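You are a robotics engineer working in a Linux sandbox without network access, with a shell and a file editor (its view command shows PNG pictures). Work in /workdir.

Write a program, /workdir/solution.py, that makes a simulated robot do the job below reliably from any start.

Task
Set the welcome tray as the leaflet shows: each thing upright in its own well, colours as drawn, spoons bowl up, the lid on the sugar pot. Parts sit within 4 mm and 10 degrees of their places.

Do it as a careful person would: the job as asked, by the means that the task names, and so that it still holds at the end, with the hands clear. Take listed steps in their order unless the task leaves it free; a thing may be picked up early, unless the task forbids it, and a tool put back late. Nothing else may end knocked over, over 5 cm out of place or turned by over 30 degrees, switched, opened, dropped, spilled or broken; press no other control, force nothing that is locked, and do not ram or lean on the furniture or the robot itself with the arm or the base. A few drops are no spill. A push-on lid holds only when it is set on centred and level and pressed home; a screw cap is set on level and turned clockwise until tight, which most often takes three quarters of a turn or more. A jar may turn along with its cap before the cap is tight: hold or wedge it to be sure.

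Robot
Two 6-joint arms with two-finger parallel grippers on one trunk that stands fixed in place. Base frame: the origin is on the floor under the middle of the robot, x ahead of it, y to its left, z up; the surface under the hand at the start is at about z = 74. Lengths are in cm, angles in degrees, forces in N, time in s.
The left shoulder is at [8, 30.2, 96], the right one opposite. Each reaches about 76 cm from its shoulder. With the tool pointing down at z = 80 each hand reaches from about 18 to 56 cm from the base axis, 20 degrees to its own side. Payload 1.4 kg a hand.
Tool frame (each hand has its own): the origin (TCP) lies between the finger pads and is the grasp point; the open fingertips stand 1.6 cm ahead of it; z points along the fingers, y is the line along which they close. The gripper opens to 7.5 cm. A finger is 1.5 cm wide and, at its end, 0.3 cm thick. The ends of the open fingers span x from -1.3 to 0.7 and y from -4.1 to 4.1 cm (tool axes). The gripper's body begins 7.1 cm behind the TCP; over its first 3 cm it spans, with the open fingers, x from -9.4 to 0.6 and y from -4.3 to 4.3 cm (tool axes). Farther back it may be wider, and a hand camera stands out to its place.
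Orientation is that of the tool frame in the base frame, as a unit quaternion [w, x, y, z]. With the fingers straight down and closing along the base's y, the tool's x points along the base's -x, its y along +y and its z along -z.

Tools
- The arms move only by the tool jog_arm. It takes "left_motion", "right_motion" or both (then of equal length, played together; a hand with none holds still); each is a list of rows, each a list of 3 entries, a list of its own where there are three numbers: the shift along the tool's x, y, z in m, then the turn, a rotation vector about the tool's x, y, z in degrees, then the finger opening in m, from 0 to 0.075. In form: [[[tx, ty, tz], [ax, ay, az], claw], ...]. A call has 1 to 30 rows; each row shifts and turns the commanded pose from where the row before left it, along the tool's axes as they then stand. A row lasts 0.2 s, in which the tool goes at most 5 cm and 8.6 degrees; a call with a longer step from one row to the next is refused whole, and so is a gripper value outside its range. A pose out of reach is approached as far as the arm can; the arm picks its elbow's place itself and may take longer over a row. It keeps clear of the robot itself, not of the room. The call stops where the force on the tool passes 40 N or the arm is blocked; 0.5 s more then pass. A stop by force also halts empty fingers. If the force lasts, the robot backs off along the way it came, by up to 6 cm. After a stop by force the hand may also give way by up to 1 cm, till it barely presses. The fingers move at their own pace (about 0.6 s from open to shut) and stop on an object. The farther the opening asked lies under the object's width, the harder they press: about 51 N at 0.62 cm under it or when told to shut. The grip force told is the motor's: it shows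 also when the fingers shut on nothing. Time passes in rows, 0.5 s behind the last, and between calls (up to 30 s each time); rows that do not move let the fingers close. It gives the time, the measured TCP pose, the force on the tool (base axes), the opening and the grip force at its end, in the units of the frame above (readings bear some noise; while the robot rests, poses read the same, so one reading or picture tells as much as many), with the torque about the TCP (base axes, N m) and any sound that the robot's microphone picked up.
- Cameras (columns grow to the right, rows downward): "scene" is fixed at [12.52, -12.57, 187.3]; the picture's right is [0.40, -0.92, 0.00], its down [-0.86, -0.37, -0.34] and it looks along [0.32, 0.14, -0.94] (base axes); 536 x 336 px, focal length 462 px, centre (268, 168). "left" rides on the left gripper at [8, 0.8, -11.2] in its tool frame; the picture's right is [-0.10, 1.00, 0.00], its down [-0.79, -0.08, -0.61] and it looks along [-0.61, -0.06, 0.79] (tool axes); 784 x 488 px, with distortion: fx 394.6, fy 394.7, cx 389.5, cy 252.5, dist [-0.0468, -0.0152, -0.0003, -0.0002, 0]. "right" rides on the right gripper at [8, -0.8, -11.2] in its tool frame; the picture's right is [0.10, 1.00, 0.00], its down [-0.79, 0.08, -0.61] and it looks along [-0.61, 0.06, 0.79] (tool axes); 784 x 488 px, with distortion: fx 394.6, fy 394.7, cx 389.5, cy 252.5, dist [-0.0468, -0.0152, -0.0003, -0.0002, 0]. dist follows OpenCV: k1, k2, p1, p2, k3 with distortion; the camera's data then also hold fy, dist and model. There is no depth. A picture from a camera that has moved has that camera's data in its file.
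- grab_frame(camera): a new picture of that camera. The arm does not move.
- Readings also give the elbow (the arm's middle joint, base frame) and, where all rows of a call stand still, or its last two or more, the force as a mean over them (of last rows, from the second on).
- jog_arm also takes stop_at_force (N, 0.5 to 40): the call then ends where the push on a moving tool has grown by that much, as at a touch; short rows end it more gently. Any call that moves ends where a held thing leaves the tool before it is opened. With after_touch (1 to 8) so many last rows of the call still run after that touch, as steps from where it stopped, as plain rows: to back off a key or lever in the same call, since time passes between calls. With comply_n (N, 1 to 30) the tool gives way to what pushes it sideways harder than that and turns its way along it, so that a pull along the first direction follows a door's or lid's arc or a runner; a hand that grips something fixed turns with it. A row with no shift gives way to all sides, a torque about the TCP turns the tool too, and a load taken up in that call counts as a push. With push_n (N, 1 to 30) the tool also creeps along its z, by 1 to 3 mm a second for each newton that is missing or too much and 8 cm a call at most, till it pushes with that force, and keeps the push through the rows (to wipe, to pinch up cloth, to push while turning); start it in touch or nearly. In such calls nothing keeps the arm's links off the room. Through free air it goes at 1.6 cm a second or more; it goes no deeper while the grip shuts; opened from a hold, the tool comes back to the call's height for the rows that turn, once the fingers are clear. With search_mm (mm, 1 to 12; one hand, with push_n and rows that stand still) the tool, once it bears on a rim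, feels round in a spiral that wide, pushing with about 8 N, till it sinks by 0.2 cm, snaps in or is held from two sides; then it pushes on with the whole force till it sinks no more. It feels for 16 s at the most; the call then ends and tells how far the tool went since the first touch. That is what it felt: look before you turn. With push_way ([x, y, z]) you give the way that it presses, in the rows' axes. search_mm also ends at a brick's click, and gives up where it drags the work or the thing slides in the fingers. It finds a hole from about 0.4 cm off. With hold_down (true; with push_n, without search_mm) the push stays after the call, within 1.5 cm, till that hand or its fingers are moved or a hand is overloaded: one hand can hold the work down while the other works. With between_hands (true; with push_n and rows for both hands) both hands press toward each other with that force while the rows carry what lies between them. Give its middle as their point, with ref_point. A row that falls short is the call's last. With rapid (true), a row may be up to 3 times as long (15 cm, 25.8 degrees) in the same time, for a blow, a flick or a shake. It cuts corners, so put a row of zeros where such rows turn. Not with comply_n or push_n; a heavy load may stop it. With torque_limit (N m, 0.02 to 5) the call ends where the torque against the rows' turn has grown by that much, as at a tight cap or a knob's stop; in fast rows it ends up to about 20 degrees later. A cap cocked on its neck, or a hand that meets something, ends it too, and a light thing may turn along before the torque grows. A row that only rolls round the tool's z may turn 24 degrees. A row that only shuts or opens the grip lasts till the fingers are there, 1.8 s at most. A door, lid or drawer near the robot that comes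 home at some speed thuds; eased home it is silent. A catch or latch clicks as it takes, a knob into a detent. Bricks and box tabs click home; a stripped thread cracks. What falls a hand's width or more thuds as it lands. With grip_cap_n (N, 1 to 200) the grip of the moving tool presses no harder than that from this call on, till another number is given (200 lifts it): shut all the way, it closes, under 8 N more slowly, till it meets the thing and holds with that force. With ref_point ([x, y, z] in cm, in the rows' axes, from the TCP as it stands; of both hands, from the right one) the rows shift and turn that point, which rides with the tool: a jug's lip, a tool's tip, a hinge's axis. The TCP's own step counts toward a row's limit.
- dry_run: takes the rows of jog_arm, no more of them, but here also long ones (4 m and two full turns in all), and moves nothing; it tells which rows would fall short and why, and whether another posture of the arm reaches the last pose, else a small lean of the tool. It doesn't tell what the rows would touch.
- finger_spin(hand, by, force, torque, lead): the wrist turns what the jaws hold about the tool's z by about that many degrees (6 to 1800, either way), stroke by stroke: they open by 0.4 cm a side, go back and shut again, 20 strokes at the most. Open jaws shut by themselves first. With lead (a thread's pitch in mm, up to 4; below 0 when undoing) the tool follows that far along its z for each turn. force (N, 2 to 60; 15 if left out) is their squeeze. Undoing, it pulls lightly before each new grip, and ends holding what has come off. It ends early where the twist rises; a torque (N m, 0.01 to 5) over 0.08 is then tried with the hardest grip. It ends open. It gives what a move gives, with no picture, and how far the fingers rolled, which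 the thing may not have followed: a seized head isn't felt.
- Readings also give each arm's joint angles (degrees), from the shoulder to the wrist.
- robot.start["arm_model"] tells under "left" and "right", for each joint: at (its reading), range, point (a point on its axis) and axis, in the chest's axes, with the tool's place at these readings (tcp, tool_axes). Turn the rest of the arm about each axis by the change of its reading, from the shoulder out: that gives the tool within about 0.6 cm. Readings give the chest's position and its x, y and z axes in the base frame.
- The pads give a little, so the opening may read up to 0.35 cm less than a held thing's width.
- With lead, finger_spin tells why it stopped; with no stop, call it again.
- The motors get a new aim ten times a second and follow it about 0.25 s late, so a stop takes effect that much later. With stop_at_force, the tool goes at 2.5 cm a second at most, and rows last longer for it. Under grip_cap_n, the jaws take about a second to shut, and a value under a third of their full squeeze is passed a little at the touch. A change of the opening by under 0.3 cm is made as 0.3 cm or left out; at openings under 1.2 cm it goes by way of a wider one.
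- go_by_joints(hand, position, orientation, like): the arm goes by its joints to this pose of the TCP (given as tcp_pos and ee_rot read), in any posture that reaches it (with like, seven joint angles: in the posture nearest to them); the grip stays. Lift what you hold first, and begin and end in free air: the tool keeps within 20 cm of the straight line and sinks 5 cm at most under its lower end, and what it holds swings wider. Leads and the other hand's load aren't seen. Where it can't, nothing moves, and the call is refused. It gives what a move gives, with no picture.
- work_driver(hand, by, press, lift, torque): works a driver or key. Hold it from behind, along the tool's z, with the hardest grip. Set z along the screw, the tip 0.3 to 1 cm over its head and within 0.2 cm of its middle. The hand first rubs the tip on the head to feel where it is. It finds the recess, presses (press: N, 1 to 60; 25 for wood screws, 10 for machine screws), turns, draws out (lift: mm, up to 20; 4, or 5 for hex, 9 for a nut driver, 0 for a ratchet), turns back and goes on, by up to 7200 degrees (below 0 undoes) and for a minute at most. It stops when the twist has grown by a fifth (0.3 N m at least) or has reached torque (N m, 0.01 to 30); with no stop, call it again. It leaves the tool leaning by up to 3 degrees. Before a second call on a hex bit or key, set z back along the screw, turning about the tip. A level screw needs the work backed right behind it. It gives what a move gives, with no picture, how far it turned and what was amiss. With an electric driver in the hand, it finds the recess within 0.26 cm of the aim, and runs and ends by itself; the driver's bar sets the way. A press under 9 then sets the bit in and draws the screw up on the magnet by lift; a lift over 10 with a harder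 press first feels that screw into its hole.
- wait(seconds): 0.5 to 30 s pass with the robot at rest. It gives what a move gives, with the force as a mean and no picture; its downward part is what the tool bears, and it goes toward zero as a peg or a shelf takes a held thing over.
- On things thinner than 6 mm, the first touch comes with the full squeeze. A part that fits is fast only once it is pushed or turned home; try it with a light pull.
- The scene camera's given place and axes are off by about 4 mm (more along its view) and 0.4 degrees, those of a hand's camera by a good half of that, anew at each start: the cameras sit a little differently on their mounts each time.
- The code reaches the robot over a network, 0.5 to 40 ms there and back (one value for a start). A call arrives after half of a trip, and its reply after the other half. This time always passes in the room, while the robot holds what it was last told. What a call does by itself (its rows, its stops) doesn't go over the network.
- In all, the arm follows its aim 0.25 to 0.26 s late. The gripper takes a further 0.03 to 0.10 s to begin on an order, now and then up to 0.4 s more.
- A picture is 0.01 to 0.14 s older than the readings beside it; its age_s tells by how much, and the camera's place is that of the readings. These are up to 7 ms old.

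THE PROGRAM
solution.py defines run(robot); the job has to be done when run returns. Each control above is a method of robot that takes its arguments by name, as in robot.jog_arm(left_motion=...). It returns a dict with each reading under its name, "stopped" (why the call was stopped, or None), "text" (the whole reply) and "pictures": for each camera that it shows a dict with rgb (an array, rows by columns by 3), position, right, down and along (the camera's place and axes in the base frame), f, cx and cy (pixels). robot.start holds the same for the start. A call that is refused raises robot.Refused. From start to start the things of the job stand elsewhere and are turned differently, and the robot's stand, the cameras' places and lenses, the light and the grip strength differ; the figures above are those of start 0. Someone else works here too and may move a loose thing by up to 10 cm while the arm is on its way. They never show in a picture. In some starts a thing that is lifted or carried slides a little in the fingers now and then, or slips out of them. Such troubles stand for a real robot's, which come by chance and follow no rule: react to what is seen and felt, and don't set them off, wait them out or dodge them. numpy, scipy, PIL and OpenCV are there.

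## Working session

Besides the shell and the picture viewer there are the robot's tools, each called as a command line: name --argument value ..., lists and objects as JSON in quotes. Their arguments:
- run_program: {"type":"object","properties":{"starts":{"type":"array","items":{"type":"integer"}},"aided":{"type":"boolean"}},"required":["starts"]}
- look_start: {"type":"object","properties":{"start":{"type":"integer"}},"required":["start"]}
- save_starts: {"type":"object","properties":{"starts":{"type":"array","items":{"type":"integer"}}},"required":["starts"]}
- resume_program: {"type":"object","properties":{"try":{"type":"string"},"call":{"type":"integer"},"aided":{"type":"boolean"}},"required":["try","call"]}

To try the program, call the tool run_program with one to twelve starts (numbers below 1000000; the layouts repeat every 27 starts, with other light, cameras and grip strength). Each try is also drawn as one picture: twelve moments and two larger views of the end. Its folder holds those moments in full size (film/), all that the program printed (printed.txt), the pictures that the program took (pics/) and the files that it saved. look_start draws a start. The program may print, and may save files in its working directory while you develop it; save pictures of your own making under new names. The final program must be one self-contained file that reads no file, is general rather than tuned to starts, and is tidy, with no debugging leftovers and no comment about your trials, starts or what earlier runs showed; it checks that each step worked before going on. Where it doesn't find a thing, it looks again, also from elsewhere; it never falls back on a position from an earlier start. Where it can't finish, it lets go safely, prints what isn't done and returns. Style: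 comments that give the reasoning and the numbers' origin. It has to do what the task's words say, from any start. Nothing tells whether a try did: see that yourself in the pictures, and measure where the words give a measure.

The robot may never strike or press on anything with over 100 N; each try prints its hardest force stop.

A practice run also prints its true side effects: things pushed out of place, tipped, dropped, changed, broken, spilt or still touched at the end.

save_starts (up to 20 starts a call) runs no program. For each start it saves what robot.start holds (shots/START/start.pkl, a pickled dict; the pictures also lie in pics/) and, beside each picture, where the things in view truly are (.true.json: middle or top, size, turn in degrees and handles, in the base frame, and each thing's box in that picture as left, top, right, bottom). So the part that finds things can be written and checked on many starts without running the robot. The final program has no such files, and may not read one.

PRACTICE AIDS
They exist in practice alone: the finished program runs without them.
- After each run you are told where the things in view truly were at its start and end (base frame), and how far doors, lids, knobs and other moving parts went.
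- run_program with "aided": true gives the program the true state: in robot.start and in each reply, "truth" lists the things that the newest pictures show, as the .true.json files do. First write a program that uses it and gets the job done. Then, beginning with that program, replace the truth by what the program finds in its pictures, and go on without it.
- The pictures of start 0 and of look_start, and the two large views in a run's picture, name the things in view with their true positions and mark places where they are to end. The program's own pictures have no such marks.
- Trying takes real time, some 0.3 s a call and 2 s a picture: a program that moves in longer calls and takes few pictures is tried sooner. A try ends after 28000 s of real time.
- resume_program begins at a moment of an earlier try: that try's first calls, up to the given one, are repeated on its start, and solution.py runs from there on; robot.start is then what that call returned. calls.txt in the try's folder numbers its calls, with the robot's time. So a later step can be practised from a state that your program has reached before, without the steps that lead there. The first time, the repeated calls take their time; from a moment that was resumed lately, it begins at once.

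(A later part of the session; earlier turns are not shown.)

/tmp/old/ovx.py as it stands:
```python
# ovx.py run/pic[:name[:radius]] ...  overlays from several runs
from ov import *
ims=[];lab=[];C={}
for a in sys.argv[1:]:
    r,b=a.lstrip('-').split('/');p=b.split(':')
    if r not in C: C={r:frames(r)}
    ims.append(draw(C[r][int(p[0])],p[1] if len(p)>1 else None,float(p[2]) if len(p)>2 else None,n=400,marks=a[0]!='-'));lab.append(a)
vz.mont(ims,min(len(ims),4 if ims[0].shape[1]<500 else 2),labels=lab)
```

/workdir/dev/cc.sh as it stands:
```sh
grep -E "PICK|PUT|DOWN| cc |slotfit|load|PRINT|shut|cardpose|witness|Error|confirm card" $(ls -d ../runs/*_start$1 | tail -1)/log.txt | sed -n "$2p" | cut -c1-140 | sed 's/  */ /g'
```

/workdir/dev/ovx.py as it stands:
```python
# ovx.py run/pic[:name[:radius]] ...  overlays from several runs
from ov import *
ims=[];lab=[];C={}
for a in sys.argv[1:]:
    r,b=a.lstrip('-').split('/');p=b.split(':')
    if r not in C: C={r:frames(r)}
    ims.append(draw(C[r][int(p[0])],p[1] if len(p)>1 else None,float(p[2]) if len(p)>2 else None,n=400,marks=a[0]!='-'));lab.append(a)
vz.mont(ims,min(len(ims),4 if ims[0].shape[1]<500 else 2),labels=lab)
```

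run_program --starts '[6,9,8]' --aided true

```text
start 6: the program ran to its end; ended at 581 s after 384 calls; force stops 0; side effects: none; picture: runs/024_start6/film.png
truly, at the start (base frame, cm): blue tea carton middle [61.5, 18.8, 78.4], turned 20.0 degrees; green tea carton middle [59.2, 40.1, 78.4], turned -135.0 degrees; yellow tea carton middle [61.5, 28.7, 78.4], turned -90.0 degrees; shortbread packet middle [36.1, 25.5, 79.0], turned 28.0 degrees; shortbread packet middle [52.2, 40.3, 79.0], turned -21.0 degrees; small milk bottle middle [55.1, 21.1, 79.8], turned -89.0 degrees; mini red jam jar middle [55.3, 29.2, 77.4], turned 54.0 degrees; mini orange jam jar middle [32.8, 33.1, 77.4], turned -103.0 degrees; mini purple jam jar middle [45.0, 23.1, 77.4], turned 101.0 degrees; gold coffee capsule middle [28.9, 40.3, 75.5], turned 78.0 degrees; teal coffee capsule middle [45.6, 29.4, 76.7], turned 93.0 degrees; gold coffee capsule middle [35.6, 2.2, 76.7], turned 19.0 degrees; teal coffee capsule middle [29.8, 16.1, 75.5], turned -96.0 degrees; blue rimmed cup middle [32.9, -22.6, 78.1], turned -74.0 degrees; coffee spoon middle [62.4, -25.2, 80.9], turned -90.0 degrees; blue rimmed cup middle [34.0, -32.4, 78.1], turned 2.0 degrees
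truly, at the end (base frame, cm): blue tea carton middle [61.5, 18.8, 78.4], turned 21.0 degrees; green tea carton middle [59.2, 40.1, 78.4], turned -135.0 degrees; yellow tea carton middle [61.5, 28.7, 78.4], turned -90.0 degrees; shortbread packet middle [36.1, 25.5, 79.0], turned 28.0 degrees; shortbread packet middle [52.2, 40.3, 79.0], turned -21.0 degrees; mini orange jam jar middle [32.8, 33.1, 77.4], turned -103.0 degrees; mini purple jam jar middle [45.0, 23.1, 77.4], turned 101.0 degrees; gold coffee capsule middle [28.9, 40.3, 75.5], turned 78.0 degrees; gold coffee capsule middle [35.6, 2.2, 76.7], turned 19.0 degrees; teal coffee capsule middle [29.8, 16.1, 75.5], turned -96.0 degrees; blue rimmed cup middle [32.9, -22.6, 78.1], turned -74.0 degrees; coffee spoon middle [62.4, -25.2, 80.9], turned -90.0 degrees; blue rimmed cup middle [34.0, -32.4, 78.1], turned 2.0 degrees; coffee spoon middle [62.4, -30.0, 80.9], turned -90.0 degrees; green sugar pot middle [43.3, -26.7, 77.2], turned 90.0 degrees; sugar pot lid middle [54.5, -35.8, 76.5], turned 44.0 degrees
aborted

start 9: the program ran to its end; ended at 672 s after 445 calls; force stops 0; side effects: none; picture: runs/024_start9/film.png
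truly, at the start (base frame, cm): blue tea carton middle [62.8, 16.2, 78.4], turned 75.0 degrees; green tea carton middle [62.1, 30.4, 78.4], turned 45.0 degrees; yellow tea carton middle [62.2, 24.1, 78.4], turned 114.0 degrees; shortbread packet middle [46.1, 35.8, 74.8], turned -2.0 degrees; shortbread packet middle [39.8, 23.6, 79.0], turned 114.0 degrees; small milk bottle middle [56.1, 10.1, 79.8], turned 7.0 degrees; mini red jam jar middle [52.2, 19.0, 77.4], turned -82.0 degrees; mini orange jam jar middle [53.5, 26.6, 77.4], turned 64.0 degrees; mini purple jam jar middle [38.9, 17.3, 77.4], turned 84.0 degrees; gold coffee capsule middle [34.2, 27.7, 76.7], turned 112.0 degrees; teal coffee capsule middle [33.7, -2.9, 76.7], turned -47.0 degrees; gold coffee capsule middle [37.8, 4.8, 76.7], turned 44.0 degrees; teal coffee capsule middle [36.5, 11.6, 76.7], turned -90.0 degrees; blue rimmed cup middle [36.6, -42.0, 78.1], turned -57.0 degrees; coffee spoon middle [62.4, -35.2, 80.9], turned -90.0 degrees; blue rimmed cup middle [48.7, -54.1, 78.1], turned 87.0 degrees
truly, at the end (base frame, cm): blue tea carton middle [62.8, 16.2, 78.4], turned 75.0 degrees; green tea carton middle [62.1, 30.4, 78.4], turned 45.0 degrees; yellow tea carton middle [62.2, 24.1, 78.4], turned 114.0 degrees; shortbread packet middle [46.1, 35.8, 74.8], turned -2.0 degrees; shortbread packet middle [39.8, 23.6, 79.0], turned 114.0 degrees; small milk bottle middle [56.1, 10.1, 79.8], turned 7.0 degrees; mini red jam jar middle [52.2, 19.0, 77.4], turned -82.0 degrees; mini orange jam jar middle [53.5, 26.6, 77.4], turned 64.0 degrees; mini purple jam jar middle [38.9, 17.3, 77.4], turned 84.0 degrees; gold coffee capsule middle [34.2, 27.7, 76.7], turned 112.0 degrees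; teal coffee capsule middle [33.7, -2.9, 76.7], turned -47.0 degrees; gold coffee capsule middle [37.8, 4.8, 76.7], turned 44.0 degrees; teal coffee capsule middle [36.5, 11.6, 76.7], turned -90.0 degrees; blue rimmed cup middle [36.6, -42.0, 78.1], turned -57.0 degrees; coffee spoon middle [62.4, -35.2, 80.9], turned -90.0 degrees; blue rimmed cup middle [48.6, -54.1, 78.1], turned 87.0 degrees
aborted

start 8: the program ran to its end; ended at 368 s after 235 calls; force stops 0; side effects: none; picture: runs/024_start8/film.png
truly, at the start (base frame, cm): blue tea carton middle [63.8, 14.9, 78.4], turned 59.0 degrees; green tea carton middle [61.5, 31.5, 78.4], turned -90.0 degrees; yellow tea carton middle [61.5, 23.7, 78.4], turned -90.0 degrees; shortbread packet middle [47.4, 34.6, 79.0], turned 84.0 degrees; shortbread packet middle [55.1, 22.8, 79.0], turned 49.0 degrees; small milk bottle middle [50.8, 16.4, 79.8], turned 82.0 degrees; mini red jam jar middle [46.5, 24.9, 77.4], turned 85.0 degrees; mini orange jam jar middle [45.0, 16.5, 77.4], turned -90.0 degrees; mini purple jam jar middle [42.7, 33.2, 77.4], turned -94.0 degrees; gold coffee capsule middle [36.0, 9.0, 76.7], turned 66.0 degrees; teal coffee capsule middle [35.0, 2.4, 76.7], turned -2.0 degrees; gold coffee capsule middle [53.6, 30.5, 76.7], turned -8.0 degrees; teal coffee capsule middle [36.5, -5.3, 76.7], turned 21.0 degrees; blue rimmed cup middle [38.7, -30.7, 78.1], turned -172.0 degrees; coffee spoon middle [62.4, -30.2, 80.9], turned -90.0 degrees; blue rimmed cup middle [45.2, -40.6, 78.1], turned 154.0 degrees
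truly, at the end (base frame, cm): blue tea carton middle [63.8, 14.9, 78.4], turned 59.0 degrees; green tea carton middle [61.5, 31.5, 78.4], turned -90.0 degrees; yellow tea carton middle [61.5, 23.7, 78.4], turned -90.0 degrees; shortbread packet middle [47.4, 34.6, 79.0], turned 84.0 degrees; shortbread packet middle [55.1, 22.8, 79.0], turned 49.0 degrees; small milk bottle middle [50.8, 16.4, 79.8], turned 82.0 degrees; mini red jam jar middle [46.5, 24.9, 77.4], turned 85.0 degrees; mini orange jam jar middle [45.0, 16.5, 77.4], turned -90.0 degrees; mini purple jam jar middle [42.7, 33.2, 77.4], turned -94.0 degrees; gold coffee capsule middle [36.0, 9.0, 76.7], turned 66.0 degrees; teal coffee capsule middle [35.0, 2.4, 76.7], turned -2.0 degrees; gold coffee capsule middle [53.6, 30.5, 76.7], turned -8.0 degrees; teal coffee capsule middle [36.5, -5.3, 76.7], turned 21.0 degrees; blue rimmed cup middle [38.7, -30.7, 78.1], turned -172.0 degrees; coffee spoon middle [62.4, -30.2, 80.9], turned -90.0 degrees; blue rimmed cup middle [45.2, -40.6, 78.1], turned 154.0 degrees
aborted
```

```bash
cd /workdir/dev; sed -i 's/cardpose|/cardpose|witness|Error|/' cc.sh; for s in 6 9 8; do echo "## $s"; bash cc.sh $s 2,36; done
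```

```text
## 6
 89 PICK card right [ 9.02 -36.68 80.8 ] lean 24 w0.2 site [ 0. 0. 10.3] [ -14. 58. -42. 60. 28. -105.]
 102 shut (4.0,) 0.36 6.9
 103 cc light aim [ -1.49 -38.75 -0.41] is [ -1.51 -38.79 -0.94] w 0.36 f 7.1
 104 cc light aim [ -1.49 -38.75 0.19] is [ -1.56 -38.78 -0.8 ] w 0.36 f 4.7
 105 cc light aim [ -1.49 -38.75 0.69] is [ -1.66 -38.63 -0.31] w 0.32 f 2.1
 106 cc light aim [ -1.49 -38.75 1.19] is [ -2.33 -38.53 0.87] w 0.08 f 56.4
 107 cc light aim [ -1.49 -38.75 1.99] is [ -1.82 -38.68 1.65] w 0.08 f 56.2
 108 shut (20.0,) 0.08 56.2
 112 witness dist 34 angle 90 slant 63 cpu 0.2
 112 PUT [10.25 2. 76.5 ] 0.9 lean 33 [ 29. 59. -39. 31. 7. -66.]
 113 cc firm aim [-0.35 0.4 1.5 ] is [-0.37 0.41 1.32] w 0.08 f 55.7
 115 load s0.90 w0.08 dh [ 0.16 -0. 0.23 -0.08 0.74 0.37] foot [ 9.93 2.29 78.75] 
 116 cc firm aim [-0.35 0.4 0.6 ] is [-0.45 0.37 0.59] w 0.08 f 56.3
 117 cc firm aim [-0.35 0.4 -0.5 ] is [-0.17 0.6 -0.23] w 0.08 f 56.4
 118 cc firm aim [ 0.2 0.4 -0.6] is [ 0.08 0.54 -0.15] w 0.08 f 55.5
 119 cc firm aim [ 0.7 0.4 -0.6] is [ 0.42 0.6 -0.06] w 0.08 f 56.2
 120 cc firm aim [0.42 0.6 2.84] is [0.38 0.59 2.92] w 0.08 f 56.1
 121 shut (20.0,) 0.08 55.9
 122 cc firm aim [-0.35 0.4 1.5 ] is [-0.34 0.24 1.48] w 0.08 f 55.7
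 124 load s0.86 w0.08 dh [ 0. 0.04 0.02 -0.32 0.55 0.18] foot [ 9.91 2.06 79.16] 
 125 cc firm aim [-0.35 0.4 0.6 ] is [-0.4 0.45 0.63] w 0.08 f 55.4
 126 cc firm aim [-0.35 0.4 -0.5 ] is [-0.14 0.48 -0.29] w 0.08 f 55.8
 127 cc firm aim [ 0.2 0.4 -0.6] is [ 0.11 0.48 -0.16] w 0.08 f 56.6
 128 cc firm aim [ 0.7 0.4 -0.6] is [ 0.42 0.52 -0.04] w 0.08 f 55.7
 129 cc firm aim [0.42 0.52 2.86] is [0.34 0.51 2.67] w 0.08 f 55.5
 130 shut (20.0,) 0.08 55.7
 131 cc firm aim [-0.35 0.4 1.5 ] is [-0.28 0.18 1.42] w 0.08 f 56.5
 133 load s0.89 w0.08 dh [ 0.1 0. 0.01 -0. 1.51 0.07] foot [10. 1.89 79.09] 
 134 cc firm aim [-0.35 0.4 0.6 ] is [-0.45 0.54 0.63] w 0.08 f 56.3
 135 cc firm aim [-0.35 0.4 -0.5 ] is [-0.15 0.39 -0.32] w 0.08 f 56.4
 136 cc firm aim [ 0.2 0.4 -0.6] is [ 0.09 0.46 -0.26] w 0.08 f 55.8
 137 cc firm aim [ 0.7 0.4 -0.6] is [ 0.46 0.46 -0.14] w 0.08 f 55.8
 138 cc firm aim [0.46 0.46 2.76] is [0.44 0.51 2.61] w 0.08 f 56.3
 139 shut (20.0,) 0.08 56.1
 140 cc firm aim [-0.35 0.4 1.5 ] is [-0.33 0.19 1.33] w 0.08 f 56.1
## 9
 88 PICK card right [ 9.04 -36.75 80.82] lean 12 w0.2 site [ 0. 0. 10.3] [ -21. 59. -43. 57. 19. -110.]
 101 shut (4.0,) 0.55 7.3
 102 cc light aim [ -1.55 -38.75 -0.46] is [ -1.67 -38.75 -0.96] w 0.55 f 7.2
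 103 cc light aim [ -1.55 -38.75 0.14] is [ -1.65 -38.72 -0.89] w 0.55 f 6.8
 104 cc light aim [ -1.55 -38.75 0.64] is [ -1.64 -38.71 -0.76] w 0.55 f 6.6
 105 cc light aim [ -1.55 -38.75 1.14] is [ -1.83 -38.3 -0.32] w 0.51 f 4.8
 106 cc light aim [ -1.55 -38.75 1.94] is [ -2.55 -38.53 1.31] w 0.27 f 7.2
 107 shut (20.0,) 0.12 18.4
 111 witness dist 36 angle 93 slant 64 cpu 0.3
 111 PUT [10.25 2. 76.5 ] 0.9 lean 27 [ 22. 57. -40. 44. 1. -70.]
 112 cc firm aim [-0.35 0.4 1.5 ] is [-0.34 0.63 1.35] w 0.12 f 17.4
 114 load s0.90 w0.12 dh [ 0.3 0.04 0.05 -0.34 2.52 0.03] foot [ 9.84 2.15 78.78] 
 115 cc firm aim [-0.35 0.4 0.6 ] is [-0.47 0.33 0.44] w 0.12 f 18.1
 116 cc firm aim [-0.35 0.4 -0.5 ] is [-0.22 0.48 0.05] w 0.12 f 18.1
 117 cc firm aim [ 0.2 0.4 -0.6] is [ 0.07 0.29 -0.17] w 0.12 f 18.0
 118 cc firm aim [ 0.7 0.4 -0.6] is [ 0.29 0.26 -0.14] w 0.12 f 19.0
 119 cc firm aim [ 0.2 0.4 -0.6] is [ 0.27 0.34 -0.17] w 0.12 f 18.3
 120 shut (4.0,) 0.16 6.8
 121 cc light aim [-2.25 -0.28 0.23] is [-2.45 -0.32 0.51] w 0.2 f 6.0
 122 cc light aim [-1.05 -0.3 0.33] is [-1.3 -0.47 0.84] w 0.27 f 7.1
 123 cc light aim [ 0. -0.3 0.29] is [ 0.22 -0.37 0.93] w 0.43 f 6.4
 124 cc light aim [ 0. -1.1 0.39] is [-0.18 -0.96 0.1 ] w 0.35 f 5.2
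 125 cc light aim [ 0. -0.1 -0.2] is [-0.14 -0.52 -0.16] w 0.35 f 4.6
 126 cc light aim [ 0. 0. -0.5] is [-0.04 -0.23 -0.24] w 0.35 f 4.9
 128 slotfit [ 0.04 -0.05 -0.52 -0.05 -0.17 0.59] 0.88392854 [0.35]
 130 cc light aim [ 0.01 -0.21 2.65] is [-0.08 -0.21 2.68] w 0.0 f 38.4
 131 shut (20.0,) 0.0 38.7
 132 cc firm aim [-0.35 0.4 1.5 ] is [-0.65 0.46 1.29] w 0.0 f 39.2
 134 load s0.30 w0.0 dh [-0.01 -0.02 0.09 0.2 -0.61 0.25] foot [ 9.68 2.57 78.91] 
 135 cc firm aim [-0.35 0.4 0.6 ] is [-0.26 0.57 0.71] w 0.0 f 38.8
 136 cc firm aim [-0.35 0.4 -0.5 ] is [-0.24 0.47 -0.22] w 0.0 f 38.9
 137 cc firm aim [ 0.2 0.4 -0.6] is [ 0.21 0.25 -0.56] w 0.0 f 38.7
 138 cc firm aim [ 0.7 0.4 -0.6] is [ 0.79 0.35 -0.45] w 0.0 f 38.4
 139 cc firm aim [0.79 0.35 2.45] is [0.85 0.3 2.52] w 0.0 f 38.2
 140 shut (20.0,) 0.0 38.9
## 8
 85 cardpose [ -0.84 -38.69 -0.81 -0.12 -3.83 0.01]
 85 PRINT card: nothing found that can be moved there
 101 PICK card right [ 9.03 -36.67 80.75] lean 0 w0.2 site [ 0. 0. 10.3] [-20. 56. -36. 48. 8. 71.]
 113 shut (4.0,) 0.58 4.3
 114 cc light aim [ -1.44 -38.75 -0.41] is [ -1.71 -38.76 -0.68] w 0.44 f 8.3
 115 cc light aim [ -1.44 -38.75 0.19] is [ -1.72 -38.7 -0.64] w 0.46 f 6.5
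 116 cc light aim [ -1.44 -38.75 0.69] is [ -1.78 -38.89 -0.41] w 0.44 f 5.3
 117 cc light aim [ -1.44 -38.75 1.19] is [ -1.78 -38.94 0.63] w 0.4 f 2.4
 119 cc light aim [ -1.44 -38.75 1.99] is [ -1.41 -38.77 2.17] w 0.0 f 39.5
 120 shut (20.0,) 0.0 38.8
 124 witness dist 36 angle 45 slant 71 cpu 0.3
 124 PUT [10.25 2. 76.5 ] 0.9 lean 27 [ 23. 60. -44. 50. -10. 111.]
 125 cc firm aim [-0.35 0.4 1.5 ] is [-0.35 0.4 1.39] w 0.0 f 39.1
 127 load s0.51 w0.0 dh [ 0.05 -0.04 0.19 0.43 -0.34 -1.03] foot [ 9.93 2.31 78.87] 
 128 cc firm aim [-0.35 0.4 0.6 ] is [-0.4 0.37 0.5 ] w 0.0 f 39.5
 129 cc firm aim [-0.35 0.4 -0.5 ] is [-0.26 0.43 -0.5 ] w 0.0 f 39.5
 130 cc firm aim [ 0.2 0.4 -0.6] is [ 0.32 0.5 -0.47] w 0.0 f 39.6
 131 cc firm aim [ 0.7 0.4 -0.6] is [ 0.8 0.47 -0.4 ] w 0.0 f 39.2
 132 cc firm aim [0.8 0.47 2.5 ] is [0.99 0.58 3.04] w 0.0 f 39.2
 133 shut (20.0,) 0.0 39.4
 134 cc firm aim [-0.35 0.4 1.5 ] is [-0.24 0.24 1.44] w 0.0 f 39.3
 136 load s0.41 w0.0 dh [-0.1 -0.09 0.01 0.83 -1.24 -1.61] foot [ 9.88 1.97 79.08] 
 137 cc firm aim [-0.35 0.4 0.6 ] is [-0.37 0.49 0.57] w 0.0 f 39.6
 138 cc firm aim [-0.35 0.4 -0.5 ] is [-0.28 0.36 -0.42] w 0.0 f 39.8
 139 cc firm aim [ 0.2 0.4 -0.6] is [ 0.23 0.53 -0.52] w 0.0 f 39.6
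 140 cc firm aim [ 0.7 0.4 -0.6] is [ 0.76 0.62 -0.41] w 0.0 f 39.0
 141 cc firm aim [0.76 0.62 2.49] is [0.9 0.72 2.82] w 0.0 f 39.0
 142 shut (20.0,) 0.0 39.0
 143 cc firm aim [-0.35 0.4 1.5 ] is [-0.28 0.43 1.56] w 0.0 f 38.7
 145 load s0.53 w0.0 dh [ 0.07 -0.1 -0.04 0.66 0.8 -1.41] foot [ 9.81 2.53 79.27] 
 146 cc firm aim [-0.35 0.4 0.6 ] is [-0.27 0.42 0.86] w 0.0 f 39.1
 147 cc firm aim [-0.35 0.4 -0.5 ] is [-0.35 0.49 -0.5 ] w 0.0 f 39.1
 148 cc firm aim [ 0.2 0.4 -0.6] is [ 0.16 0.53 -0.7 ] w 0.0 f 39.1
 149 cc firm aim [ 0.7 0.4 -0.6] is [ 0.74 0.61 -0.56] w 0.0 f 39.2
 150 cc firm aim [0.74 0.61 2.34] is [0.73 0.59 2.14] w 0.0 f 39.4
```

```bash
cd /workdir/dev; export OMP_NUM_THREADS=1; awk '$1>=112 && $1<=134' ../runs/024_start9/log.txt | grep " pic"; python ovx.py 024_start9/29 024_start9/30 024_start9/31 024_start9/32 024_start9/33 024_start9/34; python sm.py 6 9 8 | cut -c1-600
```

```text
 113   pic 29 right 289/0.83 d0.11,0.08
 114   pic 30 left 480/0.90 d0.06,0.21
 127   pic 31 right 185/0.71 d0.01,0.02
 128   pic 32 left 506/0.86 d0.03,0.05
 133   pic 33 right 285/0.82 d0.02,0.02
 134   pic 34 left 479/0.89 d0.03,0.04
## 024_start6  384 END cpu 91
84 card: R24w0.2 >33 None card c0.11 s0.45 d0.10 [10.07 2.04 81.75] 
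165 again: (card)R36w0.2 >27 ! the card slipped out of the fingers;
194 card: S ['card'] ! nothing found that can be moved there; S ['card'] ! nothing found that can be moved there; S ['card'] ! nothing found that can be moved there;  384 ABORT
## 024_start9  445 END cpu 91
84 card: R12w0.2 >27 False ! the card does not go down there; >27 False ! the card does not go down there; >16spot S ! nothing found that can be moved there; S ['card'] ! nothing found that can be moved there; S ! nothing found that can be moved there;  445 ABORT False c-0.85 s0.06 d3.86 
## 024_start8  235 END cpu 69
85 card: ! nothing found that can be moved there; S R0w0.2 >27 False ! the card does not go down there; >18 ! the right arm does not reach there; ! the card does not go down there; >-6spot S ! nothing found that can be moved there; S ! nothing found that can be moved there;  235 ABORT False c-0.44 s0.04 d4.76 
```

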